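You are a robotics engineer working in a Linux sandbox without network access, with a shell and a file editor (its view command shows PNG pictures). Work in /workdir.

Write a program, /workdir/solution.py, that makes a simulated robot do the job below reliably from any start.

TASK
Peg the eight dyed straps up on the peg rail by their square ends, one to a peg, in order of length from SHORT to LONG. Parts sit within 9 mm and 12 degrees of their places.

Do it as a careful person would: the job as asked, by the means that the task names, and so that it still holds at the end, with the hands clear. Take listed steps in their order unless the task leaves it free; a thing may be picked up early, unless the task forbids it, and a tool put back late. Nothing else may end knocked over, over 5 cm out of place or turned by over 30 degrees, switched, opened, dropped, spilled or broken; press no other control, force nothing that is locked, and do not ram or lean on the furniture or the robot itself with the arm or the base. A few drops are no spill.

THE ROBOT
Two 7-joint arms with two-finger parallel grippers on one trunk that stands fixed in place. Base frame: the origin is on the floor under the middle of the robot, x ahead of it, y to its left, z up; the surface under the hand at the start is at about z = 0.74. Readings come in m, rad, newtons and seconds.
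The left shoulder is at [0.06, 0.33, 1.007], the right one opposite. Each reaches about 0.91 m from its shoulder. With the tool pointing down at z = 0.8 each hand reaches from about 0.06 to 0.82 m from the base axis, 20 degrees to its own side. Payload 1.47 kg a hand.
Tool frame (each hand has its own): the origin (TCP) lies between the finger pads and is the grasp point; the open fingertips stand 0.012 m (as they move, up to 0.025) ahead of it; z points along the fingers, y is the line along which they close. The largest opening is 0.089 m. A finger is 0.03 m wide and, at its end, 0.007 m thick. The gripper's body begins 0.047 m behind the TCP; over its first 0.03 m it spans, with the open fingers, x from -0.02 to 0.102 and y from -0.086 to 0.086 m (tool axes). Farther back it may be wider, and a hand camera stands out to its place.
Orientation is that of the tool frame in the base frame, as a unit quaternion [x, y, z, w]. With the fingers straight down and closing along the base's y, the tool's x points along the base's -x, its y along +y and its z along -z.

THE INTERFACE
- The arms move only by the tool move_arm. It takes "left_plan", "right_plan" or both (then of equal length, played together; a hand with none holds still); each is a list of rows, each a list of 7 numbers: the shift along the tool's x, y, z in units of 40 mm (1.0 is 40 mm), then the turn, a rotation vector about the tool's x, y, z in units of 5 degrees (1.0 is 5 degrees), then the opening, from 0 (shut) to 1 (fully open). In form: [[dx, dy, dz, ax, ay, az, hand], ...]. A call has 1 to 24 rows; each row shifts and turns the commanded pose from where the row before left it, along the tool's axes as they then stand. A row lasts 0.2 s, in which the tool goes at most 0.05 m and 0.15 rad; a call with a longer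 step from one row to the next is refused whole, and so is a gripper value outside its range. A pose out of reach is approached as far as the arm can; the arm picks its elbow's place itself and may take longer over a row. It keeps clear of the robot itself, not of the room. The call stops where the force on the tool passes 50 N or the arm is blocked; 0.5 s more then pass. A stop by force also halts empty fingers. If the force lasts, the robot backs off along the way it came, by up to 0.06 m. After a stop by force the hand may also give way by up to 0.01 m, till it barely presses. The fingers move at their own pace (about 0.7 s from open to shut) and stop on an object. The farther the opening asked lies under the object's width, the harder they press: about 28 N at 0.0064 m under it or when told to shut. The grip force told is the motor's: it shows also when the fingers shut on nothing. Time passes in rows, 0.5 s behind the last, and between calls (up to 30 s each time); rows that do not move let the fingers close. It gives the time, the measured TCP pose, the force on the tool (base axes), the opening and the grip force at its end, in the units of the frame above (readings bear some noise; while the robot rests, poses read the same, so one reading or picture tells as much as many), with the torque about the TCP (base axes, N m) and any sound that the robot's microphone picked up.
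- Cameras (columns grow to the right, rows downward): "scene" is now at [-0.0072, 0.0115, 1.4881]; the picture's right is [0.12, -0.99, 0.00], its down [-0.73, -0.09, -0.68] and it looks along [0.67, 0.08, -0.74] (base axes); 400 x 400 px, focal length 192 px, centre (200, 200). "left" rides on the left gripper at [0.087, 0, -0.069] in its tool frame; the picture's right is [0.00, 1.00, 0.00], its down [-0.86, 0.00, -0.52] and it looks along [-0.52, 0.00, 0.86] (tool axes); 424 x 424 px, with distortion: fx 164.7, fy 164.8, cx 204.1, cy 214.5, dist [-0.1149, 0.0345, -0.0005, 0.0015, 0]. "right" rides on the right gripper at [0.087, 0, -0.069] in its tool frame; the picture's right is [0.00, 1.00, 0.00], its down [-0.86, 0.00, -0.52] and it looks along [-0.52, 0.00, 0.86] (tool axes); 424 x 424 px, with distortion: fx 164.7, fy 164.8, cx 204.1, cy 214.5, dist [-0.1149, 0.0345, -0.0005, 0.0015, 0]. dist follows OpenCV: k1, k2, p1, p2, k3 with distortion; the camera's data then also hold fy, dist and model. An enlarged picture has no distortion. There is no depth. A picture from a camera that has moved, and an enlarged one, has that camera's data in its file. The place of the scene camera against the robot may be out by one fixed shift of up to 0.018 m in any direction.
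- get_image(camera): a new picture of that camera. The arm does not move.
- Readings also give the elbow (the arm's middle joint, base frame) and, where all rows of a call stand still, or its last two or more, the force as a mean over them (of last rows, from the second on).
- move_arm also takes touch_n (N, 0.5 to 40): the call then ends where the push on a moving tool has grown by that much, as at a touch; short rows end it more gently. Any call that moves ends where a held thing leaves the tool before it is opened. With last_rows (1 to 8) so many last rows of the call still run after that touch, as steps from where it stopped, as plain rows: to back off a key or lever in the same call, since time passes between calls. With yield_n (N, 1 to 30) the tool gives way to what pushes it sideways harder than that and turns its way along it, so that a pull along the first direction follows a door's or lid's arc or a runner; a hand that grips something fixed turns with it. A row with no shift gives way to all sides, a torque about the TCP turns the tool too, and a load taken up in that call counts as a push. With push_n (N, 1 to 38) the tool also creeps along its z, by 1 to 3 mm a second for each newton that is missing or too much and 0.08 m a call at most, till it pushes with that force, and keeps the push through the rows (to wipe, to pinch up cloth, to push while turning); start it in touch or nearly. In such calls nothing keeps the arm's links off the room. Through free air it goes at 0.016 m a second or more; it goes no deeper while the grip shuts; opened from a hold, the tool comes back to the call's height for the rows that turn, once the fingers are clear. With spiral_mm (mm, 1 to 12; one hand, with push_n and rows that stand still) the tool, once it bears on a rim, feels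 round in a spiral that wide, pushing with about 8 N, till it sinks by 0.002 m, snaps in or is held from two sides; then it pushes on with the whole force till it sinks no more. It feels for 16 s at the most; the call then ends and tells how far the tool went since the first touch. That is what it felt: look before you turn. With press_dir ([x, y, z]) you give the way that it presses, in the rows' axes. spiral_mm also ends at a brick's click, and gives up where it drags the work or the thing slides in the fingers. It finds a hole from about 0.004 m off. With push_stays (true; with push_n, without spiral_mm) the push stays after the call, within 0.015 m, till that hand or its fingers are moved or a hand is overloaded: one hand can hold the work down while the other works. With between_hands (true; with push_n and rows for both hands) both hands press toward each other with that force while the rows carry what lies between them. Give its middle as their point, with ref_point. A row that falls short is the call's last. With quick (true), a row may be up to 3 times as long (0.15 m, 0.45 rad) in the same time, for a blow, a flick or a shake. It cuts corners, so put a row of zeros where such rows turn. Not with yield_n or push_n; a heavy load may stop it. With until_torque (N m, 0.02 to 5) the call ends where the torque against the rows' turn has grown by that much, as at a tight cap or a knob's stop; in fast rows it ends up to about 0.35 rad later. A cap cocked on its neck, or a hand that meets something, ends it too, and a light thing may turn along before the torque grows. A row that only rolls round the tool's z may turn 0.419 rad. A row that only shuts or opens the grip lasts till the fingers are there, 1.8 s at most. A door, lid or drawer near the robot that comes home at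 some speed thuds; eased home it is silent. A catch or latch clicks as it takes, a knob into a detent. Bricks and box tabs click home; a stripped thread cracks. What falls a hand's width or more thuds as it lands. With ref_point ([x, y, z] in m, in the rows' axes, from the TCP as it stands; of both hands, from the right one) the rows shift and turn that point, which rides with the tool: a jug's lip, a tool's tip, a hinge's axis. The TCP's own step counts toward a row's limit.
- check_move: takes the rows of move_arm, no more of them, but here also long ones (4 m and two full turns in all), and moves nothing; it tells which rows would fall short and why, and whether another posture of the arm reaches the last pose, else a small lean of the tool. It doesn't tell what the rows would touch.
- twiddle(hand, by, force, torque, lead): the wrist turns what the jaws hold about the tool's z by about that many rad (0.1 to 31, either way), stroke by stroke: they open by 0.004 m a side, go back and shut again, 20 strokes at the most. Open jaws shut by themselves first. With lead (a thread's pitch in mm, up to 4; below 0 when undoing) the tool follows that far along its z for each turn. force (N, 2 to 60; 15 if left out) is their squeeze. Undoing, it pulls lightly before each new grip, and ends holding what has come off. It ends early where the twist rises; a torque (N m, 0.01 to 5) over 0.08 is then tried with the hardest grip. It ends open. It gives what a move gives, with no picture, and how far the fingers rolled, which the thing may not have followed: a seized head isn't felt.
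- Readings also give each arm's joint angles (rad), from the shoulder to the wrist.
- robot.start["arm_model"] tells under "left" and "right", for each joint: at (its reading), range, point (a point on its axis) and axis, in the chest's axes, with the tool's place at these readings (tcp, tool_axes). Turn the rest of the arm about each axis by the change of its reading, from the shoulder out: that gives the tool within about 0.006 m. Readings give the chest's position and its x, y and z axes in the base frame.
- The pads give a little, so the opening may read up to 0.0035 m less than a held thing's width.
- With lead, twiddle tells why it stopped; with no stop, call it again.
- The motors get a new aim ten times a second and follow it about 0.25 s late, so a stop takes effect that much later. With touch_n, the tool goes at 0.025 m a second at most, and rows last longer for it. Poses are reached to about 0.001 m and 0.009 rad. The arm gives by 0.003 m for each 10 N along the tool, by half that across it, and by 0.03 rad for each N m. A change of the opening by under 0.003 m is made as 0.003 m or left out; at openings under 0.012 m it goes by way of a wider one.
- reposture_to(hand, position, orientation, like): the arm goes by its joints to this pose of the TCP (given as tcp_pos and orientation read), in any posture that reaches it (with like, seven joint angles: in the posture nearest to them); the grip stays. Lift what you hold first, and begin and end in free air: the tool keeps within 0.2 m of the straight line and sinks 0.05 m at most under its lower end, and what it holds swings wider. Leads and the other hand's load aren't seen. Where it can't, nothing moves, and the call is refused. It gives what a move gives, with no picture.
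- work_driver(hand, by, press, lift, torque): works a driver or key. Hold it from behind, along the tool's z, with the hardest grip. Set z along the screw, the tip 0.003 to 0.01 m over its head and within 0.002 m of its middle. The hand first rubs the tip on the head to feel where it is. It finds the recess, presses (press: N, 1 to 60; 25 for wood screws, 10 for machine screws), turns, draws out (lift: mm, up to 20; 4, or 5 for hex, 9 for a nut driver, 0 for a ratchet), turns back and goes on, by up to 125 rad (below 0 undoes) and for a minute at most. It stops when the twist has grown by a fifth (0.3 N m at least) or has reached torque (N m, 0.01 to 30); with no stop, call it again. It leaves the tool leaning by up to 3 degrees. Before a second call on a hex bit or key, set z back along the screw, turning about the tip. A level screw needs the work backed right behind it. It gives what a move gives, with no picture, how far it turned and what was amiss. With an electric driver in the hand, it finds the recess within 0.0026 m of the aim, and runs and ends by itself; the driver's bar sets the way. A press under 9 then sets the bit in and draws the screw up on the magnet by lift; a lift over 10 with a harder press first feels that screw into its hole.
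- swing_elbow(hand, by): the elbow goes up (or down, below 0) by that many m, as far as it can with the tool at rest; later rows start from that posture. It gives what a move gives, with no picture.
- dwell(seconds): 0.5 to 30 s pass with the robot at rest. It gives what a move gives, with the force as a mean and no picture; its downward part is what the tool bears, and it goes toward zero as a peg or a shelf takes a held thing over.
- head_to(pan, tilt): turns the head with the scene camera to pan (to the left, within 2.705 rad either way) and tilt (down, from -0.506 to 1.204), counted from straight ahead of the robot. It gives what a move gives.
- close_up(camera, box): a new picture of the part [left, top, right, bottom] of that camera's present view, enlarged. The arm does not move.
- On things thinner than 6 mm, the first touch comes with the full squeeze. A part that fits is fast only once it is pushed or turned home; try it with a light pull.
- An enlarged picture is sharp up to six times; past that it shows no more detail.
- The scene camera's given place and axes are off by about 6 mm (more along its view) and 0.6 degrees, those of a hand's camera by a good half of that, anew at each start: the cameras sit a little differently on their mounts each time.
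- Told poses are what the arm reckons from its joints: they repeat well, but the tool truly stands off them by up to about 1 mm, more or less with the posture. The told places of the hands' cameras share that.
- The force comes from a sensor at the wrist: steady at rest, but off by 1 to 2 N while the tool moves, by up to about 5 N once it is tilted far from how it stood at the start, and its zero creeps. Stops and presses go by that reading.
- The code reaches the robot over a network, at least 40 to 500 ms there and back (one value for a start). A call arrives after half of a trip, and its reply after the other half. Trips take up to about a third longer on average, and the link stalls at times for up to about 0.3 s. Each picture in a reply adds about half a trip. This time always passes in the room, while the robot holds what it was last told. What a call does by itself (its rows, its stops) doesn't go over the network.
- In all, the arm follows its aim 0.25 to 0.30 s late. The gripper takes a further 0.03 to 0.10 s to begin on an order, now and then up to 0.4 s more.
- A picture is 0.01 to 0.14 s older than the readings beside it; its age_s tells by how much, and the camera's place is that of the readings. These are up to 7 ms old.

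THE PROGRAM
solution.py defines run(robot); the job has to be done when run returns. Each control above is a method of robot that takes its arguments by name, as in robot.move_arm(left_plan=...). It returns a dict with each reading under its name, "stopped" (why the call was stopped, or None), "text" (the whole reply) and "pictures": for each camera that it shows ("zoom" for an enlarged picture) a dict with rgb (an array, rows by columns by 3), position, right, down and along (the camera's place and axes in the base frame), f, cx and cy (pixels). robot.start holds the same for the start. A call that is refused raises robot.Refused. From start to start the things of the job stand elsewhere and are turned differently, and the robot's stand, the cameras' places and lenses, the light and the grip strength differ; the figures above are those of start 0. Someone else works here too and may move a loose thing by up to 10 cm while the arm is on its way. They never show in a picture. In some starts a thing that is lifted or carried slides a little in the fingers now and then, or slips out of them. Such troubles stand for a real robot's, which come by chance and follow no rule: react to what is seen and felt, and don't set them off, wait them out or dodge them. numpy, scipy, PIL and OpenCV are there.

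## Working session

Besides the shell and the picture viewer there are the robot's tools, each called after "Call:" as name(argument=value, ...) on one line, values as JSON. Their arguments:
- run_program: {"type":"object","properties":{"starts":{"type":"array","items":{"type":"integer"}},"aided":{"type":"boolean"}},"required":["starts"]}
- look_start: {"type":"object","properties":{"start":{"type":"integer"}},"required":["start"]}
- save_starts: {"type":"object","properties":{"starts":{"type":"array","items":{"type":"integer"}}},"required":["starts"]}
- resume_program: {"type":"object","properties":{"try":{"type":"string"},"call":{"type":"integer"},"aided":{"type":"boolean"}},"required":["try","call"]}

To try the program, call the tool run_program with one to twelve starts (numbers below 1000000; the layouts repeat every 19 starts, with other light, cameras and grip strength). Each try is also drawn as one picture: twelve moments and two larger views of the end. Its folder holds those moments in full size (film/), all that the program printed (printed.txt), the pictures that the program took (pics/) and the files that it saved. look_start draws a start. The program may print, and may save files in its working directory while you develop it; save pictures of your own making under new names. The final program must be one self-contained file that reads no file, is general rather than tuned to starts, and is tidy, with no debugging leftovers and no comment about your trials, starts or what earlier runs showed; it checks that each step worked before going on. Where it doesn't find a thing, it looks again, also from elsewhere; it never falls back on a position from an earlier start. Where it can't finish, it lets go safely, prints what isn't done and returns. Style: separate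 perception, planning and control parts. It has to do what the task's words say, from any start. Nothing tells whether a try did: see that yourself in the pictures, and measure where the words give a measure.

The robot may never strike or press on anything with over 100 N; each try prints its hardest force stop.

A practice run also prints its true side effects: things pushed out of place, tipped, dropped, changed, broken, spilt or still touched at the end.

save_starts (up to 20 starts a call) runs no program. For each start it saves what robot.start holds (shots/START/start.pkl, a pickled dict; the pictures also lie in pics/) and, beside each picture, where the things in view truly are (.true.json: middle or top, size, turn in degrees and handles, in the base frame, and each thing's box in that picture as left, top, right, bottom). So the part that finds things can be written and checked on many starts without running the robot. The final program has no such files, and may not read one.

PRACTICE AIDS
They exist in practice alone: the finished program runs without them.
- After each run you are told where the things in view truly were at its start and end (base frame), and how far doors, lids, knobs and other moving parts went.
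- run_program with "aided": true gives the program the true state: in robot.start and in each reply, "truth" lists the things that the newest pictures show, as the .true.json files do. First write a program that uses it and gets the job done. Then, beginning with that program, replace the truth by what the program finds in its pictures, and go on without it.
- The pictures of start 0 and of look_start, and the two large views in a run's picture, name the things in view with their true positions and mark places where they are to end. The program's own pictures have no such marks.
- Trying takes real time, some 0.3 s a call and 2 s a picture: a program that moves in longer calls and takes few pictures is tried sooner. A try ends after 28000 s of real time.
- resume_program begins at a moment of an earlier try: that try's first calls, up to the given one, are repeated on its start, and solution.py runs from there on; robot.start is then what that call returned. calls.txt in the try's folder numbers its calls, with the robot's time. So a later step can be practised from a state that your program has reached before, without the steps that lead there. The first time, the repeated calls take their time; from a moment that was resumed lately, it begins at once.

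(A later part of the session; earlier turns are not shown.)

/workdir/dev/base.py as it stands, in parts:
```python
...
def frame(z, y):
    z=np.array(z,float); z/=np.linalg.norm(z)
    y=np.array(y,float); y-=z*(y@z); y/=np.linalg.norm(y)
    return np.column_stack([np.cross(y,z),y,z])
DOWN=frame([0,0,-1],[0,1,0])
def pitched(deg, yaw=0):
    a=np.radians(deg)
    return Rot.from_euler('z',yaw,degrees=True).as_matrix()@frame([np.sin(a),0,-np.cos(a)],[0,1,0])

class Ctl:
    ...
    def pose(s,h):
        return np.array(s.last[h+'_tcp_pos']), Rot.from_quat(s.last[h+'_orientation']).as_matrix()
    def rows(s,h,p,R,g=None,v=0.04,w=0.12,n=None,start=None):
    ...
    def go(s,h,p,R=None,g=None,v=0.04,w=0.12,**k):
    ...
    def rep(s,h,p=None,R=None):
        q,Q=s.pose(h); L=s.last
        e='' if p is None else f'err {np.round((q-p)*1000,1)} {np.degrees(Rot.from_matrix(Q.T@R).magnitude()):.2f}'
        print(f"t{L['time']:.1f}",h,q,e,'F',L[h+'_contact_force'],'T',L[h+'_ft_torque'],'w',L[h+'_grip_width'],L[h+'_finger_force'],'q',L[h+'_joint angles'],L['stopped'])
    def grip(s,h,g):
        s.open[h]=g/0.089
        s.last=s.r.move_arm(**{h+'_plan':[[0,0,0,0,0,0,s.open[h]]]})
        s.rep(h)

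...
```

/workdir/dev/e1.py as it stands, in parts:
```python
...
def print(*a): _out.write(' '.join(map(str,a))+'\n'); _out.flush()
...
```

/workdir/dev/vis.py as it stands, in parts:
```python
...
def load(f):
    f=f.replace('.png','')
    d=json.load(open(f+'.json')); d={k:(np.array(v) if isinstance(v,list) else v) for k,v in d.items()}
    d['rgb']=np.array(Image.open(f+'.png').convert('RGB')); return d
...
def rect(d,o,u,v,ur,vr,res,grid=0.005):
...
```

```bash
cd /workdir; cat > dev/sumtr.py <<'E'
import sys,re,ast
for f in sys.argv[1:]:
    print(f); o=''; ins=False
    for l in open(f+'/trace.txt'):
        if l.startswith('====='): print(o); o=' '.join(l.split()[1:3])+' '
        elif l.startswith('  '):
            k,t=l.strip().split(' ',1); t=ast.literal_eval(t); ins=k=='under'
            if k!='held': o+=f"| {k} "+(f"{t['centre'][0]:.3f},{t['centre'][1]:.3f},{t['foot_top_z'][1]:.3f},{t['tilt']} " if t else 'None ')
        elif l[0]=='t':
            e=[float(x) for x in re.search(r'err \[(.*?)\]',l).group(1).split()] if 'err' in l else [0]
            F=ast.literal_eval(re.search(r'F (\[.*?\])',l).group(1)); g=re.search(r' w (\S+) (\S+)',l)
            if ins: o+=f'{F[2]:.0f} '+(f'g{float(g.group(2)):.0f} ' if 'stopped' in l else '')
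            elif max(map(abs,e))>3 or 'None' not in l: o+=f'ERR{e} '
        else: o+=l[:200].strip()+' '
    print(o)
E
python3 dev/sumtr.py runs/010*
```

```text
runs/010_start3
pegs [[0.68, 0.21, 1.025], [0.68, 0.15, 1.025], [0.68, 0.09, 1.025], [0.68, 0.03, 1.025], [0.68, -0.03, 1.025], [0.68, -0.09, 1.025], [0.68, -0.15, 1.025], [0.68, -0.21, 1.025]] 
0 left | under 0.682,0.209,0.984,90 -2 g26 -2 -7 -12 -19 -23 | in 0.679,0.209,0.996,89 ERR[1.9, -0.3, 10.4] | hung 0.762,0.171,0.743,180 ERR[1.4, -0.6, 9.1] 
1 left ERR[3.2, -0.0, 8.8] ERR[4.2, -0.6, 10.2] ERR[5.4, -0.7, 11.5] ERR[6.0, -0.4, 10.3] ERR[4.9, 0.4, 11.4] ERR[4.9, -0.5, 10.4] ERR[1.8, -0.7, 10.1] ERR[3.0, -0.8, 10.8] ERR[3.1, -0.2, 10.9] ERR[0.9, -1.1, 11.3] | under 0.682,0.148,0.995,98 -2 g26 -3 -2 -3 -3 -4 | in 0.679,0.149,1.020,99 | hung 0.644,0.147,0.761,180 
2 right ERR[124.6, -167.3, -68.3] | under 0.680,0.093,0.983,90 -2 g26 -4 -12 -15 -16 -17 | in 0.677,0.092,0.997,89 ERR[0.8, 0.6, 13.0] | hung 0.743,0.105,0.743,180 ERR[0.5, 1.3, 11.9] 
3 left ERR[133.2, -81.2, 66.4] | under 0.682,0.033,0.984,90 -2 g26 -4 -13 -5 -4 -8 | in 0.679,0.033,1.010,90 | hung 0.679,0.033,1.010,90 
4 left | under 0.682,-0.031,0.985,90 -3 g26 -4 -11 -17 -19 -9 | in 0.680,-0.031,1.011,91 | hung 0.679,-0.031,1.011,90 
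5 right ERR[1.7, 1.8, 10.9] ERR[2.8, 3.4, 12.9] ERR[4.1, 4.1, 12.7] ERR[4.0, 3.7, 12.6] ERR[0] ERR[2.9, 2.7, 13.9] ERR[2.4, 2.3, 11.1] ERR[0.7, 1.8, 12.3] ERR[0.9, 2.5, 13.5] LOST 
6 right ERR[-20.6, -49.3, 30.7] ERR[-98.6, -49.5, 88.9] ERR[-99.2, -48.5, 88.2] ERR[-99.7, -47.8, 88.8] ERR[-98.6, -50.8, 88.0] ERR[-98.6, -50.6, 88.1] ERR[-98.6, -50.5, 86.9] ERR[-98.7, -49.7, 83.5] LOST ERR[72.2, 164.2, -164.1] 
7 right ERR[-42.8, -60.2, 143.1] ERR[-53.9, -63.8, 272.6] ERR[-5.2, -63.9, 313.4] ERR[11.5, -63.9, 325.4] ERR[-348.3, -65.2, 46.0] ERR[-421.1, -75.6, 493.3] ERR[-547.4, -54.0, 24.8] ERR[-287.6, 45.5, 9.0] LOST ERR[-144.8, 152.2, 116.3] ERR[-144.6, 152.4, 116.4] 
```

```bash
cd /workdir; grep -n -A3 -E '^===== (2|3|6)' runs/010_start3/trace.txt | sed -E 's/ T \[[^]]*\]//' | cut -c1-330; python3 - <<'E'
import pickle
from PIL import Image,ImageDraw
d=pickle.load(open('runs/010_start3/log.pkl','rb'))
ks=['scene','cal_left','peg_left','peg_right','3hover','3held','3under','3in','4hung','2hover','5scene','end']
W=Image.new('RGB',(424*4,424*3))
for i,k in enumerate(ks):
    im=Image.fromarray(d[k]['pictures']['zoom']['rgb']); ImageDraw.Draw(im).text((3,3),k,fill=(255,255,0)); W.paste(im,(424*(i%4),424*(i//4)))
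W.save('pics/m.png')
E
```

```text
58:===== 2 right {'name': 'black dyed short strap', 'centre': [0.634, -0.168, 0.759], 'size': [0.019, 0.14, 0.003], 'yaw': -88.0, 'tilt': 0, 'foot_top_z': [0.758, 0.761]}
59-t99.5 left [0.4546 0.2827 1.0317] err [ 124.6 -167.3  -68.3] 24.51 F [0.5, -0.2, -0.1] w 0.036 0.1 q [3.06, 0.606, -2.936, 2.539, 0.084, 0.773, -3.061] None
60-t102.9 right [ 0.549  -0.1676  0.9003] err [-1.   0.1  0.3] 0.06 F [-0.3, -0.4, 0.0] w 0.0356 0.1 q [1.581, 0.206, -1.248, 2.265, 0.197, 0.531, -2.967] None
61-t104.5 right [ 0.6396 -0.1669  0.8403] err [-0.8  0.9 -0.7] 0.13 F [-0.2, -0.1, -0.1] w 0.0356 0.1 q [0.745, 0.475, -0.478, 1.96, 0.269, 0.48, -3.058] None
--
84:===== 3 left {'name': 'beige dyed short strap', 'centre': [0.625, 0.04, 0.759], 'size': [0.019, 0.155, 0.003], 'yaw': -88.0, 'tilt': 0, 'foot_top_z': [0.758, 0.761]}
85-t144.0 right [ 0.3287 -0.4518  1.1018] err [-1.3 -1.8  1.8] 1.61 F [-0.3, -0.2, -0.2] w 0.036 0.1 q [1.03, -1.134, -0.696, 2.14, -0.67, 1.909, -2.733] None
86-t147.2 left [ 0.6832 -0.0409  0.9664] err [133.2 -81.2  66.4] 22.31 F [-3.7, 0.5, -0.2] w 0.036 0.0 q [3.037, -0.867, -2.018, 1.435, -1.435, 1.075, -1.785] stopped in row 12 (left hand): the force on the tool passed its limit at 50 N (the readings are from after the stop); the commanded pose is now the measured one
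87-t149.5 left [0.6323 0.0406 0.8429] err [0.4 0.4 1.8] 0.37 F [0.1, -0.2, -0.1] w 0.036 0.1 q [2.81, -0.988, -1.965, 1.618, -1.225, 1.114, -1.951] None
--
149:===== 6 right {'name': 'red dyed short strap', 'centre': [0.623, 0.093, 0.759], 'size': [0.019, 0.2, 0.003], 'yaw': -88.0, 'tilt': 0, 'foot_top_z': [0.758, 0.761]}
150-t251.2 right [0.5294 0.044  0.9307] err [-20.6 -49.3  30.7] 0.91 F [-0.5, 0.0, 0.0] w 0.036 0.0 q [0.892, 1.176, -1.026, 0.456, -2.32, -1.478, 0.469] None
151-t252.5 right [0.5314 0.0437 0.93  ] err [-98.6 -49.5  88.9] 0.93 F [-0.3, -0.1, -0.2] w 0.036 0.0 q [0.885, 1.183, -1.035, 0.442, -2.307, -1.478, 0.469] None
152-t254.1 right [0.5308 0.0447 0.8793] err [-99.2 -48.5  88.2] 0.93 F [-0.3, -0.1, -0.4] w 0.036 0.0 q [1.012, 1.1, -0.895, 0.806, -2.45, -1.244, 0.396] None
```

View /workdir/pics/m.png

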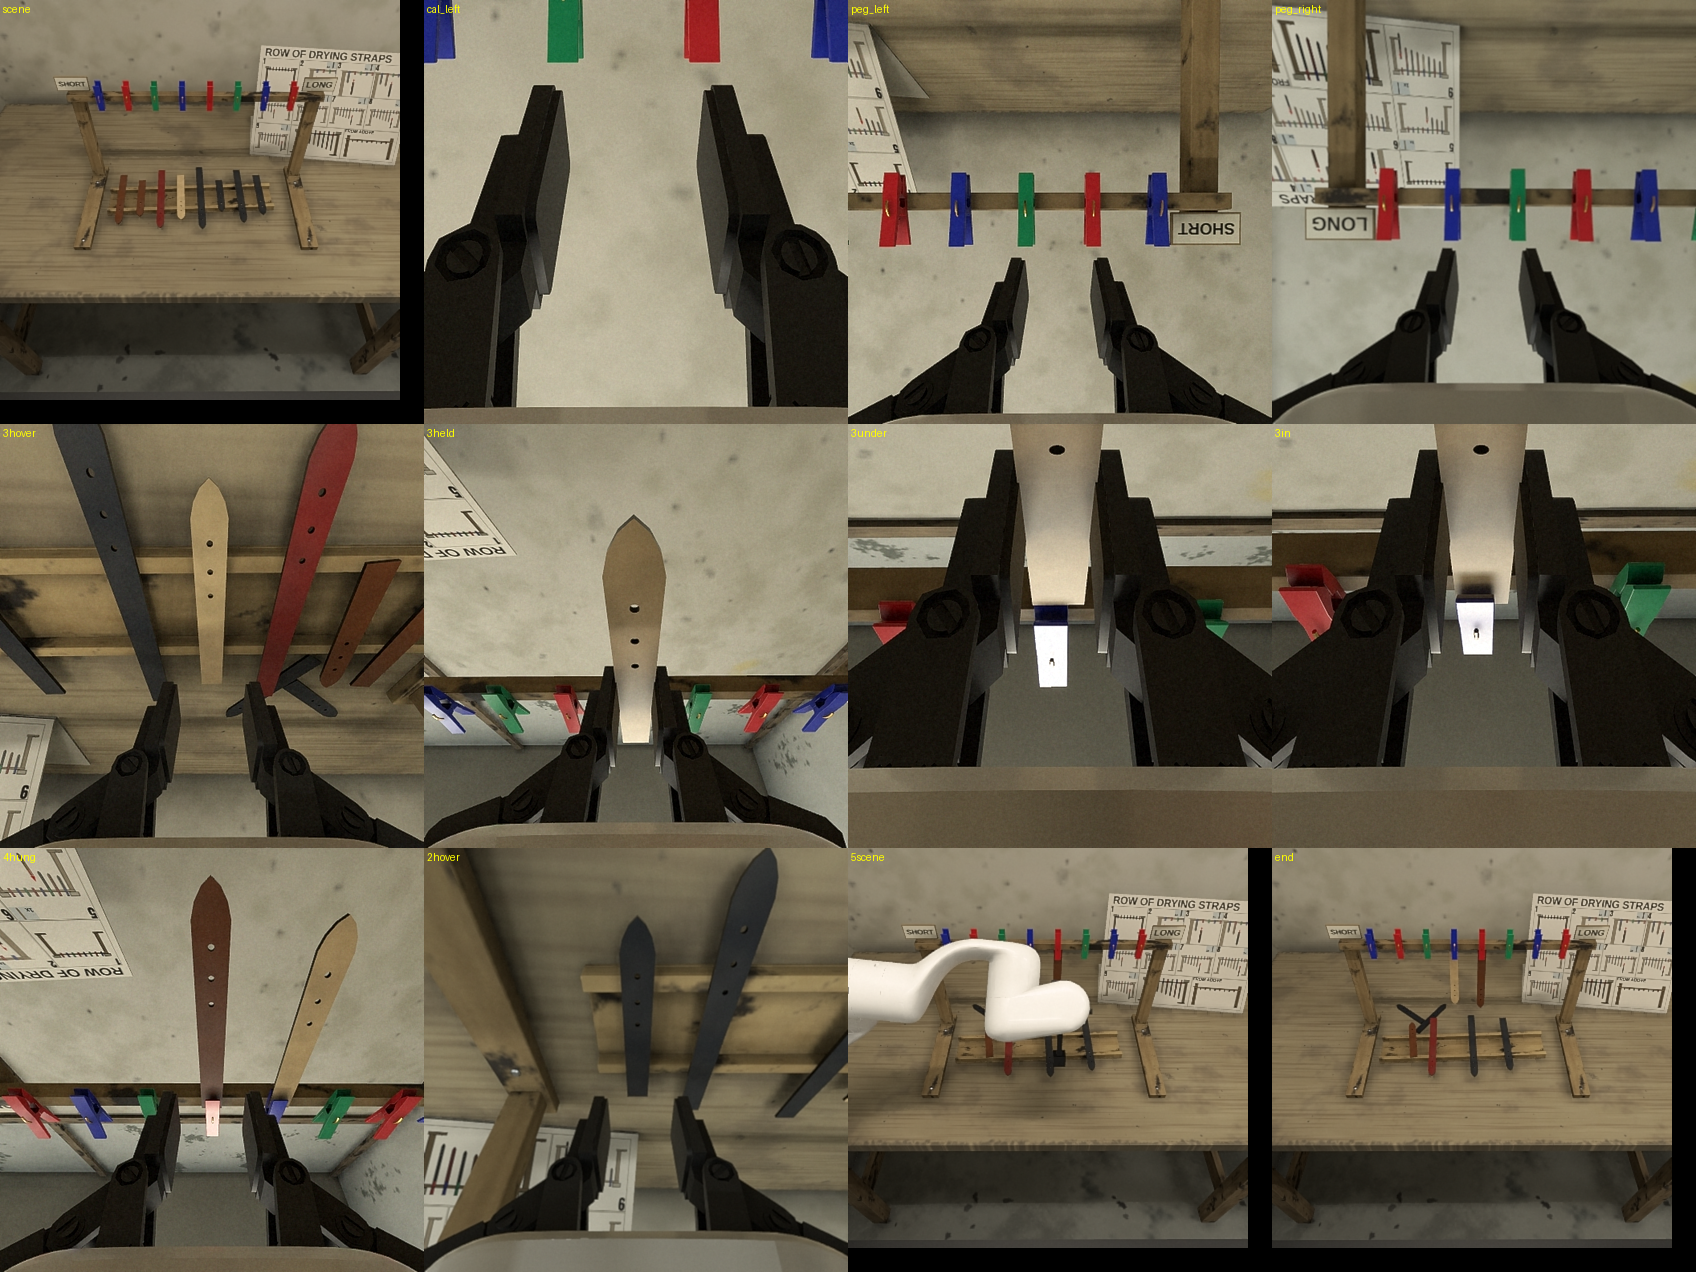

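```bash
cd /workdir; cat > dev/kin.py <<'E'

def skew(a):
    return np.array([[0,-a[2],a[1]],[a[2],0,-a[0]],[-a[1],a[0],0]])
class Kin:
    def __init__(s,start,h):
        m=start['arm_model'][h]; o=np.array(start['chest position'])
        s.at=np.array(m['at']); s.lo,s.hi=np.array(m['range']).T
        s.pt=np.array(m['point'])+o; s.ax=np.array(m['axis']); s.ax/=np.linalg.norm(s.ax,axis=1)[:,None]
        s.tcp=np.array(m['tcp'])+o; s.R0=Rot.from_matrix(np.array(m['tool_axes']).T).as_matrix()
        s.K=[skew(a) for a in s.ax]; s.K2=[k@k for k in s.K]
    def fk(s,q):
        q=np.atleast_2d(q); n=len(q)
        R=np.tile(np.eye(3),(n,1,1)); t=np.zeros((n,3)); P=np.zeros((n,7,3)); A=np.zeros((n,7,3))
        for i in range(7):
            P[:,i]=R@s.pt[i]+t; A[:,i]=R@s.ax[i]; d=(q[:,i]-s.at[i])[:,None,None]
            R=R@(np.eye(3)+np.sin(d)*s.K[i]+(1-np.cos(d))*s.K2[i]); t=P[:,i]-R@s.pt[i]
        return R@s.tcp+t,R@s.R0,P,A
    def ik(s,p,R,q,it=60,m=0.1,rest=None):
        q=np.atleast_2d(np.array(q,float))
        for k in range(it):
            x,X,P,A=s.fk(q)
            e=np.c_[p-x,0.3*Rot.from_matrix(R@X.transpose(0,2,1)).as_rotvec()]
            J=np.concatenate([np.cross(A,x[:,None]-P),0.3*A],2).transpose(0,2,1)
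            Ji=J.transpose(0,2,1)@np.linalg.inv(J@J.transpose(0,2,1)+(1e-6+0.02*(e*e).sum(1))[:,None,None]*np.eye(6))
            g=0.3*(rest-q) if rest is not None and k<it-10 else 0*q
            d=g+(Ji@(e-(J@g[...,None])[...,0])[...,None])[...,0]
            q=np.clip(q+d*np.minimum(1,0.4/(1e-9+abs(d).max(1)))[:,None],s.lo+m,s.hi-m)
        return q,np.linalg.norm(e,axis=1)
E
cat dev/base.py dev/kin.py > dev/lib0.py; cd dev; cat > t4.py <<'E'
from lib0 import *
np.set_printoptions(precision=2,suppress=True,linewidth=200)
d=pickle.load(open('../shots/18/start.pkl','rb'))
K={h:Kin(d,h) for h in ('left','right')}
rest=np.array([1.7,-0.8,-1.2,2.0,-1.2,1.0,-1.7])
def t(h,p,R,rest,tag):
    q,e=K[h].ik(np.array(p),R,rest,rest=rest); P=K[h].fk(q)[2][0]
    print(tag,np.array(p),q[0],f'{e[0]*1000:.1f}','elbow',P[3],'wrist',P[4])
for p,yaw in (([0.38,0.13,0.77],-5),([0.35,-0.2,0.77],-5),([0.63,0.24,0.77],-13),([0.55,0.284,0.77],-11),([0.62,-0.02,0.77],0),([0.62,-0.12,0.77],0)):
    for ph in (0,20): t('left',p,pitched(ph,yaw),rest,f'pick{ph}')
for p in ([0.53,0.26,0.95],[0.57,0.26,0.95],[0.77,0.26,0.95],[0.67,0.31,0.9],[0.57,0,0.92],[0.77,0,0.92],[0.77,-0.1,0.92]):
    for ph in (90,110): t('left',p,pitched(ph),rest,f'ins{ph}')
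r2=np.array([1.7,-0.8,-1.2,1.5,-1.0,0.6,1.2])
for X,y in ((0.78,0.26),(0.78,0.2),(0.73,0.26),(0.68,0.31),(0.58,0.26),(0.78,0.0),(0.58,0.0),(0.58,-0.1)):
    for ph,dy in ((75,0),(75,10),(60,0)):
        yaw=max(35,np.degrees(np.arctan2(y+0.33,X-0.06)))+dy
        R=pitched(ph,yaw)@np.diag([-1,-1,1.]); t('right',np.array([X,y,1.053])-R@[0,0,0.025],R,r2,f'press{ph} {yaw:.0f}')
E
python3 t4.py
```

```text
pick0 [0.38 0.13 0.77] [ 2.2  -0.98 -1.68  2.48 -1.25  1.05 -1.82] 0.0 elbow [0.25 0.5  1.17] wrist [0.37 0.21 1.02]
pick20 [0.38 0.13 0.77] [ 2.13 -0.86 -1.65  2.67 -1.7   0.91 -1.44] 0.0 elbow [0.22 0.49 1.2 ] wrist [0.31 0.21 1.01]
pick0 [ 0.35 -0.2   0.77] [ 2.95 -1.42 -1.67  1.68 -1.43  1.46 -1.45] 195.8 elbow [0.36 0.33 1.04] wrist [0.46 0.   1.02]
pick20 [ 0.35 -0.2   0.77] [ 2.95 -1.41 -1.67  1.87 -1.77  1.54 -1.23] 203.0 elbow [0.35 0.33 1.05] wrist [ 0.4  -0.01  1.01]
pick0 [0.63 0.24 0.77] [ 2.35 -1.27 -1.8   1.69 -1.29  1.32 -2.54] 0.0 elbow [0.3  0.49 1.08] wrist [0.58 0.3  1.02]
pick20 [0.63 0.24 0.77] [ 2.16 -1.19 -1.86  2.   -1.6   0.91 -2.31] 0.0 elbow [0.26 0.53 1.1 ] wrist [0.51 0.32 0.98]
pick0 [0.55 0.28 0.77] [ 2.06 -1.16 -1.77  2.05 -1.28  1.21 -2.46] 0.0 elbow [0.23 0.55 1.12] wrist [0.5  0.34 1.02]
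pick20 [0.55 0.28 0.77] [ 1.88 -1.07 -1.82  2.31 -1.64  0.82 -2.23] 0.0 elbow [0.19 0.57 1.14] wrist [0.44 0.37 0.99]
pick0 [ 0.62 -0.02  0.77] [ 2.95 -1.41 -1.76  1.23 -1.36  1.45 -2.06] 48.9 elbow [0.36 0.33 1.04] wrist [0.6  0.08 1.02]
pick20 [ 0.62 -0.02  0.77] [ 2.9  -1.28 -1.87  1.59 -1.63  1.19 -1.76] 0.0 elbow [0.35 0.35 1.08] wrist [0.52 0.05 1.  ]
pick0 [ 0.62 -0.12  0.77] [ 2.95 -1.49 -1.68  1.06 -1.44  1.51 -1.99] 244.6 elbow [0.36 0.33 1.03] wrist [0.64 0.12 1.02]
pick20 [ 0.62 -0.12  0.77] [ 2.95 -1.47 -1.73  1.33 -1.78  1.37 -1.76] 154.2 elbow [0.36 0.33 1.03] wrist [0.57 0.06 1.  ]
ins90 [0.53 0.26 0.95] [ 1.54 -0.55 -1.42  2.85 -2.95  1.27 -0.58] 22.7 elbow [0.11 0.48 1.26] wrist [0.28 0.3  1.01]
ins110 [0.53 0.26 0.95] [ 2.69 -0.35 -2.49  2.84 -2.95  1.92 -0.22] 38.8 elbow [0.2  0.36 1.27] wrist [0.27 0.28 0.94]
ins90 [0.57 0.26 0.95] [ 1.73 -0.57 -1.61  2.72 -2.95  1.23 -0.61] 32.2 elbow [0.14 0.48 1.25] wrist [0.32 0.3  1.01]
ins110 [0.57 0.26 0.95] [ 2.74 -0.39 -2.56  2.71 -2.95  1.85 -0.23] 51.8 elbow [0.21 0.36 1.26] wrist [0.31 0.28 0.93]
ins90 [0.77 0.26 0.95] [ 2.25 -1.02 -1.97  1.97 -2.95  0.96 -0.9 ] 65.4 elbow [0.26 0.5  1.14] wrist [0.52 0.32 1.  ]
ins110 [0.77 0.26 0.95] [ 2.95 -0.71 -2.82  1.98 -2.95  1.45 -0.23] 74.2 elbow [0.29 0.36 1.2 ] wrist [0.51 0.29 0.93]
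ins90 [0.67 0.31 0.9 ] [ 2.14 -0.7  -2.13  2.38 -2.95  1.16 -0.54] 109.0 elbow [0.21 0.48 1.21] wrist [0.42 0.35 0.96]
ins110 [0.67 0.31 0.9 ] [ 2.95 -0.64 -2.95  2.36 -2.95  1.77 -0.09] 110.7 elbow [0.27 0.36 1.21] wrist [0.4  0.33 0.89]
ins90 [0.57 0.   0.92] [ 2.87 -0.94 -1.96  2.3  -2.7   1.74 -0.88] 0.0 elbow [0.31 0.35 1.16] wrist [0.32 0.06 0.97]
ins110 [0.57 0.   0.92] [ 2.95 -1.04 -2.22  2.25 -2.95  2.08 -0.82] 93.5 elbow [0.33 0.34 1.13] wrist [0.34 0.09 0.88]
ins90 [0.77 0.   0.92] [ 2.92 -1.25 -2.02  1.61 -2.95  1.27 -1.11] 0.4 elbow [0.35 0.35 1.08] wrist [0.52 0.07 0.95]
ins110 [0.77 0.   0.92] [ 2.95 -1.16 -2.37  1.62 -2.95  1.58 -0.76] 187.8 elbow [0.35 0.35 1.09] wrist [0.54 0.14 0.89]
ins90 [ 0.77 -0.1   0.92] [ 2.95 -1.44 -1.9   1.37 -2.95  1.33 -1.26] 167.3 elbow [0.36 0.34 1.03] wrist [0.57 0.07 0.94]
ins110 [ 0.77 -0.1   0.92] [ 2.95 -1.32 -2.24  1.46 -2.95  1.62 -0.91] 306.0 elbow [0.35 0.34 1.05] wrist [0.56 0.12 0.88]
press75 39 [0.76 0.24 1.06] [ 2.95 -1.33 -1.71  1.13 -2.28  0.48  1.04] 359.0 elbow [ 0.35 -0.33  1.07] wrist [ 0.62 -0.1   1.08]
press75 49 [0.76 0.24 1.06] [ 2.95 -1.38 -1.74  1.03 -1.87  0.28  0.58] 344.7 elbow [ 0.35 -0.33  1.05] wrist [ 0.64 -0.13  1.06]
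press60 39 [0.76 0.25 1.07] [ 2.95 -1.24 -1.7   1.1  -1.8   0.72  0.7 ] 388.2 elbow [ 0.34 -0.33  1.1 ] wrist [ 0.61 -0.11  1.14]
press75 36 [0.76 0.19 1.06] [ 2.95 -1.37 -1.66  1.06 -2.31  0.5   1.  ] 165.2 elbow [ 0.35 -0.33  1.06] wrist [ 0.63 -0.12  1.08]
press75 46 [0.76 0.18 1.06] [ 2.95 -1.41 -1.67  0.99 -1.94  0.31  0.58] 164.6 elbow [ 0.35 -0.33  1.05] wrist [ 0.65 -0.14  1.06]
press60 36 [0.76 0.19 1.07] [ 2.95 -1.25 -1.7   1.05 -1.81  0.7   0.68] 234.8 elbow [ 0.34 -0.33  1.09] wrist [ 0.63 -0.12  1.14]
press75 41 [0.71 0.24 1.06] [ 2.95 -1.38 -1.63  1.13 -2.35  0.53  1.03] 203.4 elbow [ 0.35 -0.33  1.06] wrist [ 0.61 -0.1   1.09]
press75 51 [0.71 0.24 1.06] [ 2.95 -1.42 -1.64  1.06 -2.02  0.34  0.64] 201.9 elbow [ 0.35 -0.33  1.05] wrist [ 0.63 -0.12  1.06]
press60 41 [0.71 0.25 1.07] [ 2.95 -1.23 -1.68  1.16 -1.84  0.71  0.74] 287.7 elbow [ 0.34 -0.33  1.1 ] wrist [ 0.6  -0.09  1.14]
press75 46 [0.66 0.29 1.06] [ 2.95 -1.38 -1.61  1.21 -2.38  0.56  1.06] 236.1 elbow [ 0.35 -0.33  1.06] wrist [ 0.6  -0.08  1.09]
press75 56 [0.67 0.29 1.06] [ 2.95 -1.42 -1.62  1.13 -2.08  0.36  0.69] 233.7 elbow [ 0.35 -0.33  1.05] wrist [ 0.62 -0.1   1.07]
press60 46 [0.66 0.29 1.07] [ 2.95 -1.21 -1.66  1.27 -1.86  0.73  0.79] 333.4 elbow [ 0.34 -0.33  1.11] wrist [ 0.57 -0.06  1.14]
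press75 49 [0.56 0.24 1.06] [ 2.95 -1.21 -1.64  1.62 -2.44  0.6   1.33] 27.7 elbow [ 0.34 -0.33  1.11] wrist [ 0.47 -0.    1.11]
press75 59 [0.57 0.24 1.06] [ 2.95 -1.29 -1.64  1.54 -2.28  0.38  1.04] 14.3 elbow [ 0.35 -0.33  1.08] wrist [ 0.5  -0.01  1.09]
press60 49 [0.57 0.24 1.07] [ 2.95 -1.07 -1.69  1.53 -1.85  0.67  0.96] 76.8 elbow [ 0.32 -0.33  1.14] wrist [ 0.49 -0.01  1.15]
press75 35 [ 0.76 -0.01  1.06] [ 2.58 -1.28 -1.66  1.5  -2.25  0.36  1.03] 0.0 elbow [ 0.33 -0.44  1.09] wrist [ 0.59 -0.21  1.09]
press75 45 [ 0.76 -0.02  1.06] [ 2.59 -1.27 -1.76  1.46 -1.75  0.13  0.52] 0.0 elbow [ 0.33 -0.43  1.08] wrist [ 0.61 -0.22  1.06]
press60 35 [ 0.76 -0.01  1.07] [ 2.64 -1.09 -1.75  1.46 -1.59  0.49  0.61] 0.0 elbow [ 0.32 -0.41  1.13] wrist [ 0.59 -0.19  1.13]
press75 35 [ 0.56 -0.01  1.06] [ 2.13 -1.1  -1.4   2.29 -2.48  0.65  1.53] 0.0 elbow [ 0.24 -0.52  1.15] wrist [ 0.41 -0.21  1.12]
press75 45 [ 0.56 -0.02  1.06] [ 2.13 -1.25 -1.44  2.22 -2.39  0.45  1.23] 0.0 elbow [ 0.25 -0.54  1.1 ] wrist [ 0.44 -0.24  1.1 ]
press60 35 [ 0.56 -0.01  1.07] [ 2.09 -0.71 -1.42  2.17 -1.82  0.41  1.25] 0.0 elbow [ 0.2  -0.46  1.23] wrist [ 0.42 -0.2   1.17]
press75 35 [ 0.56 -0.11  1.06] [ 1.82 -1.25 -1.37  2.39 -2.4   0.49  1.28] 0.0 elbow [ 0.18 -0.58  1.11] wrist [ 0.4  -0.31  1.1 ]
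press75 45 [ 0.56 -0.12  1.06] [ 1.83 -1.28 -1.45  2.31 -2.2   0.26  0.96] 0.0 elbow [ 0.18 -0.59  1.1 ] wrist [ 0.43 -0.34  1.08]
press60 35 [ 0.56 -0.11  1.07] [ 1.73 -0.79 -1.32  2.31 -1.7   0.28  0.98] 0.0 elbow [ 0.14 -0.52  1.22] wrist [ 0.41 -0.3   1.15]
```

```bash
cd /workdir; python3 - <<'E'
s=open('dev/kin.py').read()
s=s[:s.index("    def ik(")]+'''    def ik(s,p,R,q,it=40,m=0.15):
        q=np.atleast_2d(np.array(q,float)); lo,hi=s.lo+m,s.hi-m; q=np.clip(q,lo,hi)
        for k in range(it):
            x,X,P,A=s.fk(q)
            e=np.c_[p-x,0.3*Rot.from_matrix(R@X.transpose(0,2,1)).as_rotvec()]
            J=np.concatenate([np.cross(A,x[:,None]-P),0.3*A],2)
            for _ in range(2):
                d=(J@np.linalg.solve(J.transpose(0,2,1)@J+(1e-6+0.02*(e*e).sum(1))[:,None,None]*np.eye(6),e[...,None]))[...,0]
                J=J*~(((q<=lo)&(d<0))|((q>=hi)&(d>0)))[...,None]
            q=np.clip(q+d*np.minimum(1,0.5/(1e-9+abs(d).max(1)))[:,None],lo,hi)
        return q,np.linalg.norm(e,axis=1)
    def best(s,p,R,near,n=200):
        rng=np.random.default_rng(0)
        q,e=s.ik(p,R,np.vstack([near,rng.uniform([-1.5,-1,-1.5,0.5,-2.8,0,-2.8],[2,1.4,1.5,2.8,2.8,2,2.8],(n,7))]))
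        q=q[e<2e-4]; q=q[s.fk(q)[2][:,3,2]>1.0]
        mar=np.minimum(q-s.lo,s.hi-q)
        c=np.linalg.norm(q-near,axis=1)+10*(np.clip(0.6-mar,0,1)**2).sum(1)
        return q[c.argmin()]
'''
open('dev/kin.py','w').write(s)
E
cat dev/base.py dev/kin.py > dev/lib0.py
cat > dev/e2.py <<'E'
_out=open('trace.txt','w')
def print(*a): _out.write(' '.join(map(str,a))+'\n'); _out.flush()
def run(robot):
    c=Ctl(robot); K={h:Kin(robot.start,h) for h in ('left','right')}; log={}
    def jgo(h,p,R,step=0.5):
        p=np.array(p,float); q0=np.array(c.last[h+'_joint angles']); q1=K[h].best(p,R,q0)
        n=int(np.ceil(abs(q1-q0).max()/step))
        for i in range(1,n+1):
            q=q0+(q1-q0)*i/n; x,X=K[h].fk(q)[:2]
            try:
                c.last=robot.reposture_to(hand=h,position=x[0].tolist(),orientation=Rot.from_matrix(X[0]).as_quat().tolist(),like=q.tolist())
            except robot.Refused as e: print('refused',e); continue
            print('  like',np.round(q,2),'dq',np.round(abs(q-c.last[h+'_joint angles']).max(),3),c.last['time'])
        c.cmd[h]=(p,R); c.rep(h,p,R)
    def zs(P,n=100):
        d=robot.start['pictures']['scene']; v=np.array(P)-d['position']; u=np.array([v@d['right'],v@d['down']])/(v@d['along'])*d['f']+200
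        return robot.close_up(camera='scene',box=[int(u[0]-n/2),int(u[1]-n/2),int(u[0]+n/2),int(u[1]+n/2)])
    jgo('left',[0.33,0.45,1.1],DOWN)
    c.grip('right',0.036)
    cam=robot.start['pictures']['scene']['position']; M=np.array([0.5,-0.1,1.05]); v=M-cam; v/=np.linalg.norm(v); z=np.cross([0,0,1],v); z/=np.linalg.norm(z)
    for k,y in enumerate((v,np.cross(z,v))):
        R=frame(z,y); jgo('right',M+z*0.1,R,1.5); log[k]=(c.pose('right'),zs(M,140))
    X,Y=0.78,0.26
    RB=pitched(73,39)@np.diag([-1,-1,1.]); tip=np.array([X-0.0115,Y,1.056])-RB@[0,0.006,0.025]
    c.grip('right',0)
    jgo('right',[0.5,-0.25,1.15],RB,1.0)
    R=pitched(0,-7); g=np.array([0.586,-0.022,0.7595])-R[:,0]*0.01
    c.grip('left',0.036)
    jgo('left',g+[0,0,0.08],R,0.7)
    c.go('left',g+[0,0,0.012],R,v=0.015); c.grip('left',0); c.go('left',g+[0,0,0.08],R,v=0.02)
    E=np.array([-0.045,0,0.012]); R=pitched(90)
    jgo('left',np.array([X-0.06,Y,0.984])-R@E,R,0.7)
    c.go('left',np.array([X-0.003,Y,0.984])-R@E,R,v=0.02)
    jgo('right',tip-[0.04,0,0],RB,0.7)
    print(robot.check_move(right_plan=c.rows('right',tip+[0.012,0,0],RB,v=0.004))['text'])
    for dx in (-0.01,-0.004,-0.002,0,0.002,0.004,0.006,0.008,0.01,0.012):
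        c.go('right',tip+[dx,0,0],RB,v=0.005)
    robot.close_up(camera='right',box=[134,165,274,305]); robot.close_up(camera='left',box=[134,225,274,365]); zs([X-0.05,Y,1.0])
    c.go('left',np.array([X-0.003,Y,1.012])-R@E,R,v=0.003,touch_n=8)
    zs([X-0.05,Y,1.0],70)
    c.go('right',tip+[-0.03,0,0],RB,v=0.005); c.rep('left')
    c.grip('left',0.036); c.go('left',np.array([X-0.06,Y,1.012])-R@E,R,v=0.02)
    robot.get_image(camera='left')
    pickle.dump(log,open('log.pkl','wb'))
E
cat dev/lib0.py dev/e2.py > solution.py
```

```text
(no output)
```

Call:
run_program(starts=[11], aided=true)

```text
start 11: the program ran to its end; ended at 61 s after 47 calls; force stops 3, the hardest at 160 N; side effects: none; picture: runs/011_start11/film.png
truly, at the start (base frame, m): black dyed short strap middle [0.586, -0.022, 0.759], turned -97.0 degrees; brown dyed short strap middle [0.611, 0.184, 0.759], turned -97.0 degrees; black dyed short strap middle [0.574, -0.126, 0.759], turned -97.0 degrees; beige dyed short strap middle [0.598, 0.081, 0.759], turned -97.0 degrees; brown dyed short strap middle [0.617, 0.236, 0.759], turned -97.0 degrees; black dyed short strap middle [0.58, -0.074, 0.759], turned -97.0 degrees; red dyed short strap middle [0.604, 0.133, 0.759], turned -97.0 degrees; black dyed short strap middle [0.592, 0.029, 0.759], turned -97.0 degrees; seventh rail peg jaw middle [0.775, -0.1, 1.022], turned to -0.0 degrees (shut 0.0, open 27.0); eighth rail peg jaw middle [0.775, -0.16, 1.022], turned to -0.0 degrees (shut 0.0, open 27.0); sixth rail peg jaw middle [0.775, -0.04, 1.022], turned to -0.0 degrees (shut 0.0, open 27.0); second rail peg jaw middle [0.775, 0.2, 1.022], turned to -0.0 degrees (shut 0.0, open 27.0)
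truly, at the end (base frame, m): black dyed short strap middle [0.79, 0.282, 0.752], turned -135.0 degrees; brown dyed short strap middle [0.705, 0.219, 0.759], turned -90.0 degrees; black dyed short strap middle [0.737, -0.101, 0.759], turned -86.0 degrees; beige dyed short strap middle [0.721, 0.178, 0.759], turned -88.0 degrees; brown dyed short strap middle [0.69, 0.264, 0.759], turned -82.0 degrees; black dyed short strap middle [0.729, -0.05, 0.759], turned -92.0 degrees; red dyed short strap middle [0.715, 0.2, 0.759], turned -90.0 degrees; black dyed short strap middle [0.705, 0.19, 0.762], turned -14.0 degrees; first rail peg jaw middle [0.775, 0.26, 1.022], turned to -0.0 degrees (shut 0.0, open 27.0); second rail peg jaw middle [0.775, 0.2, 1.022], turned to -0.0 degrees (shut 0.0, open 27.0); fifth rail peg jaw middle [0.775, 0.02, 1.022], turned to -0.0 degrees (shut 0.0, open 27.0); sixth rail peg jaw middle [0.775, -0.04, 1.022], turned to -0.0 degrees (shut 0.0, open 27.0); fourth rail peg jaw middle [0.775, 0.08, 1.022], turned to -0.0 degrees (shut 0.0, open 27.0); third rail peg jaw middle [0.775, 0.14, 1.022], turned to -0.0 degrees (shut 0.0, open 27.0); strap rest middle [0.716, 0.081, 0.749], turned -82.0 degrees
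truly, parts that move: seventh rail peg jaw turns from 0 (shut) to 27 (open) degrees: -0 at the start, -0 to -0 on the way, -0 at the end; eighth rail peg jaw turns from 0 (shut) to 27 (open) degrees: -0 at the start, -0 to -0 on the way, -0 at the end; sixth rail peg jaw turns from 0 (shut) to 27 (open) degrees: -0 at the start, -0 to -0 on the way, -0 at the end; second rail peg jaw turns from 0 (shut) to 27 (open) degrees: -0 at the start, -0 to -0 on the way, -0 at the end; fifth rail peg jaw turns from 0 (shut) to 27 (open) degrees: -0 at the start, -0 to -0 on the way, -0 at the end; fourth rail peg jaw turns from 0 (shut) to 27 (open) degrees: -0 at the start, -0 to -0 on the way, -0 at the end; third rail peg jaw turns from 0 (shut) to 27 (open) degrees: -0 at the start, -0 to -0 on the way, -0 at the end; first rail peg jaw turns from 0 (shut) to 27 (open) degrees: -0 at the start, -0 to -0 on the way, -0 at the end
```

```bash
cd /workdir; sed -E 's/ T \[[^]]*\]//' runs/011*/trace.txt | cut -c1-400; cd dev; python3 - <<'E'
from vis import *
import pickle,glob
d=pickle.load(open(glob.glob('../runs/011*/log.pkl')[0],'rb')); o=[]
for k in (0,1):
    (p,R),r=d[k]; o.append(rect(r['pictures']['zoom'],p,R[:,2],R[:,k],(-0.33,0.05),(-0.15,0.15),0.0005,0.01)[:600,:760])
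fs=sorted(glob.glob('../runs/011*/pics/*.png'))[-5:]
b=np.hstack([cv2.resize(load(f)['rgb'],(380,380)) for f in fs if 1][:4])
Image.fromarray(np.vstack([np.hstack(o),b])).save('../pics/m.png')
E
```

```text
  like [ 1.23 -0.94 -0.57  2.04 -0.52  1.9  -2.46] dq 0.026 2.1
  like [ 1.29 -1.3  -0.68  2.1  -0.78  2.11 -2.54] dq 0.032 3.4
t3.4 left [0.3301 0.4495 1.0993] err [ 0.1 -0.5 -0.7] 0.26 F [0.2, 0.1, -0.1] w 0.089 0.1 q [1.258, -1.278, -0.689, 2.105, -0.77, 2.077, -2.56] None
t4.7 right [ 0.3741 -0.1155  1.1921]  F [0.0, -0.1, 0.2] w 0.0358 0.1 q [0.888, -0.251, -0.23, 1.642, -0.058, 1.745, -2.485] None
  like [ 0.77 -0.08 -0.32  1.96  0.93  1.52 -2.09] dq 0.052 6.8
  like [ 0.65  0.09 -0.4   2.27  1.92  1.29 -1.69] dq 0.038 9.2
t9.2 right [ 0.5197 -0.0023  1.0495] err [ 0.4 -0.4 -0.5] 0.09 F [-0.2, 0.0, 0.2] w 0.0358 0.1 q [0.682, 0.098, -0.438, 2.272, 1.92, 1.293, -1.691] None
  like [ 0.67  0.1  -0.43  2.27  1.92  1.29 -0.91] dq 0.02 11.3
  like [ 0.66  0.09 -0.41  2.27  1.92  1.29 -0.12] dq 0.038 13.1
t13.1 right [ 0.5197 -0.0019  1.05  ] err [ 0.4 -0.   0. ] 0.25 F [-0.1, -0.1, 0.3] w 0.0358 0.1 q [0.623, 0.094, -0.375, 2.272, 1.92, 1.29, -0.126] None
t14.8 right [ 0.5197 -0.0018  1.0498]  F [-0.2, 0.0, 0.5] w 0.0 22.3 q [0.623, 0.094, -0.375, 2.272, 1.92, 1.29, -0.127] None
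  like [ 0.4  -0.29 -0.26  2.42  1.68  0.92 -0.92] dq 0.006 16.7
  like [ 0.19 -0.67 -0.15  2.56  1.43  0.56 -1.72] dq 0.01 18.5
t18.5 right [ 0.4998 -0.2507  1.1493] err [-0.2 -0.7 -0.7] 0.26 F [0.1, 0.0, 0.1] w 0.0 22.9 q [0.195, -0.67, -0.162, 2.562, 1.435, 0.55, -1.726] None
t20.6 left [0.3302 0.4497 1.0999]  F [-0.1, 0.1, -0.1] w 0.0358 0.0 q [1.257, -1.274, -0.689, 2.105, -0.771, 2.077, -2.562] None
  like [ 0.95 -0.6  -0.34  1.86 -0.6   1.74 -2.55] dq 0.018 22.4
  like [ 0.64  0.07  0.    1.62 -0.44  1.4  -2.54] dq 0.057 24.2
  like [ 0.34  0.74  0.35  1.38 -0.27  1.06 -2.53] dq 0.009 26.1
t26.1 left [ 0.5957 -0.0232  0.8384] err [-0.2  0.  -1.1] 0.40 F [-0.1, 0.3, -0.2] w 0.0358 0.1 q [0.335, 0.744, 0.349, 1.389, -0.274, 1.054, -2.525] None
t27.8 left [ 0.5963 -0.023   0.7705] err [ 0.4  0.2 -1. ] 0.28 F [-0.4, 0.5, 0.1] w 0.0358 0.0 q [0.342, 0.852, 0.33, 1.41, -0.307, 0.935, -2.51] None
t29.1 left [ 0.5962 -0.0232  0.7719]  F [-0.2, 0.0, 0.0] w 0.0189 27.5 q [0.342, 0.848, 0.33, 1.41, -0.307, 0.937, -2.51] None
t30.6 left [ 0.5955 -0.0231  0.8392] err [-0.4  0.1 -0.3] 0.28 F [0.1, 0.0, -0.5] w 0.0189 28.2 q [0.326, 0.749, 0.363, 1.382, -0.279, 1.065, -2.525] None
  like [ 0.48  0.84  0.04  1.57 -0.14  0.51 -2.5 ] dq 0.294 32.1
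  like [ 0.62  0.93 -0.29  1.76  0.   -0.05 -2.47] dq 0.561 33.6
  like [ 0.77  1.02 -0.61  1.95  0.14 -0.61 -2.44] dq 0.647 35.2
  like [ 0.92  1.11 -0.94  2.14  0.28 -1.17 -2.41] dq 0.006 37.4
t37.4 left [0.7081 0.2598 0.9389] err [ 0.1 -0.2 -0.1] 0.18 F [-1.7, 0.4, -2.3] w 0.0029 24.4 q [0.929, 1.107, -0.941, 2.142, 0.279, -1.168, -2.409] None
t38.9 left [0.7647 0.2594 0.938 ] err [-0.3 -0.6 -1. ] 0.23 F [-2.1, 0.6, -3.7] w 0.0029 25.3 q [0.831, 1.185, -0.941, 1.908, 0.267, -1.045, -2.398] None
  like [ 0.46 -0.11 -0.23  2.01  1.33  0.36 -1.41] dq 0.045 40.6
  like [ 0.73  0.46 -0.3   1.46  1.23  0.17 -1.1 ] dq 0.038 42.2
refused it found no way there; nothing moved
t42.2 right [ 7.5260e-01 -8.0000e-04  1.1438e+00] err [  46.5 -250.4   80.5] 9.36 F [0.3, 0.1, 0.0] w 0.0 23.1 q [0.702, 0.45, -0.26, 1.466, 1.196, 0.159, -1.084] None
every row is in reach
t44.7 right [ 0.7825 -0.0039  1.1407] err [  46.4 -253.5   77.4] 9.32 F [0.0, 0.1, 0.2] w 0.0 22.7 q [0.658, 0.548, -0.269, 1.337, 1.169, 0.213, -1.042] None
t45.8 right [ 0.7889 -0.0047  1.1403] err [  46.8 -254.3   77. ] 9.32 F [-0.1, -0.1, 0.6] w 0.0 22.2 q [0.649, 0.571, -0.274, 1.307, 1.159, 0.225, -1.028] None
t46.6 right [ 0.7907 -0.0051  1.1404] err [  46.6 -254.7   77.1] 9.27 F [0.2, 0.1, 0.3] w 0.0 23.0 q [0.646, 0.576, -0.274, 1.297, 1.159, 0.229, -1.026] None
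t47.5 right [ 0.7923 -0.0058  1.1401] err [  46.2 -255.4   76.8] 9.32 F [-0.2, -0.1, 0.3] w 0.0 22.5 q [0.644, 0.581, -0.274, 1.292, 1.155, 0.232, -1.023] None
t48.5 right [ 0.7947 -0.0053  1.1389] err [  46.6 -254.9   75.6] 9.32 F [-0.2, -0.1, 0.2] w 0.0 22.6 q [0.641, 0.592, -0.276, 1.278, 1.154, 0.236, -1.018] None
t49.4 right [ 0.7967 -0.0063  1.1392] err [  46.6 -255.9   75.9] 9.32 F [-0.1, 0.1, 0.3] w 0.0 23.1 q [0.635, 0.599, -0.276, 1.269, 1.152, 0.241, -1.016] None
t50.3 right [ 0.7991 -0.0061  1.1395] err [  47.  -255.7   76.2] 9.32 F [-0.2, 0.0, 0.1] w 0.0 22.7 q [0.634, 0.606, -0.278, 1.257, 1.148, 0.246, -1.009] None
t51.2 right [ 0.8011 -0.0063  1.1391] err [  47.  -255.9   75.8] 9.32 F [-0.1, -0.2, 0.3] w 0.0 22.8 q [0.63, 0.614, -0.279, 1.246, 1.143, 0.25, -1.004] None
t52.1 right [ 0.8027 -0.007   1.1385] err [  46.6 -256.6   75.2] 9.32 F [0.0, -0.1, 0.1] w 0.0 23.4 q [0.627, 0.62, -0.279, 1.241, 1.145, 0.251, -1.005] None
t53.0 right [ 0.8048 -0.0069  1.1381] err [  46.7 -256.5   74.8] 9.32 F [-0.2, -0.1, 0.0] w 0.0 22.9 q [0.625, 0.628, -0.281, 1.229, 1.141, 0.257, -0.998] None
t55.3 left [0.7644 0.2598 0.938 ] err [ -0.6  -0.2 -29. ] 0.34 F [-1.0, 0.6, -8.3] w 0.0029 24.4 q [0.833, 1.185, -0.944, 1.911, 0.264, -1.045, -2.395] stopped in row 4 (left hand): the force on the tool changed by as much as was asked; the commanded pose now lies on the row's line, as far along as the tool got
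t58.2 right [ 0.7629 -0.0021  1.1419] err [  46.8 -251.7   78.6] 9.32 F [0.1, 0.1, 0.4] w 0.0 22.8 q [0.67, 0.482, -0.237, 1.426, 1.182, 0.168, -1.073] None
t58.2 left [0.7647 0.2598 0.938 ]  F [-1.9, 0.4, -2.5] w 0.0029 24.9 q [0.831, 1.192, -0.942, 1.904, 0.274, -1.051, -2.396] None
t59.3 left [0.7647 0.2598 0.938 ]  F [-2.0, 0.5, -2.2] w 0.0358 0.1 q [0.831, 1.192, -0.942, 1.904, 0.274, -1.049, -2.396] None
t60.8 left [0.7086 0.2602 0.9672] err [0.6 0.2 0.2] 0.16 F [-1.6, 0.5, -2.3] w 0.0358 0.1 q [0.962, 1.049, -0.997, 2.168, 0.232, -1.138, -2.402] None
```

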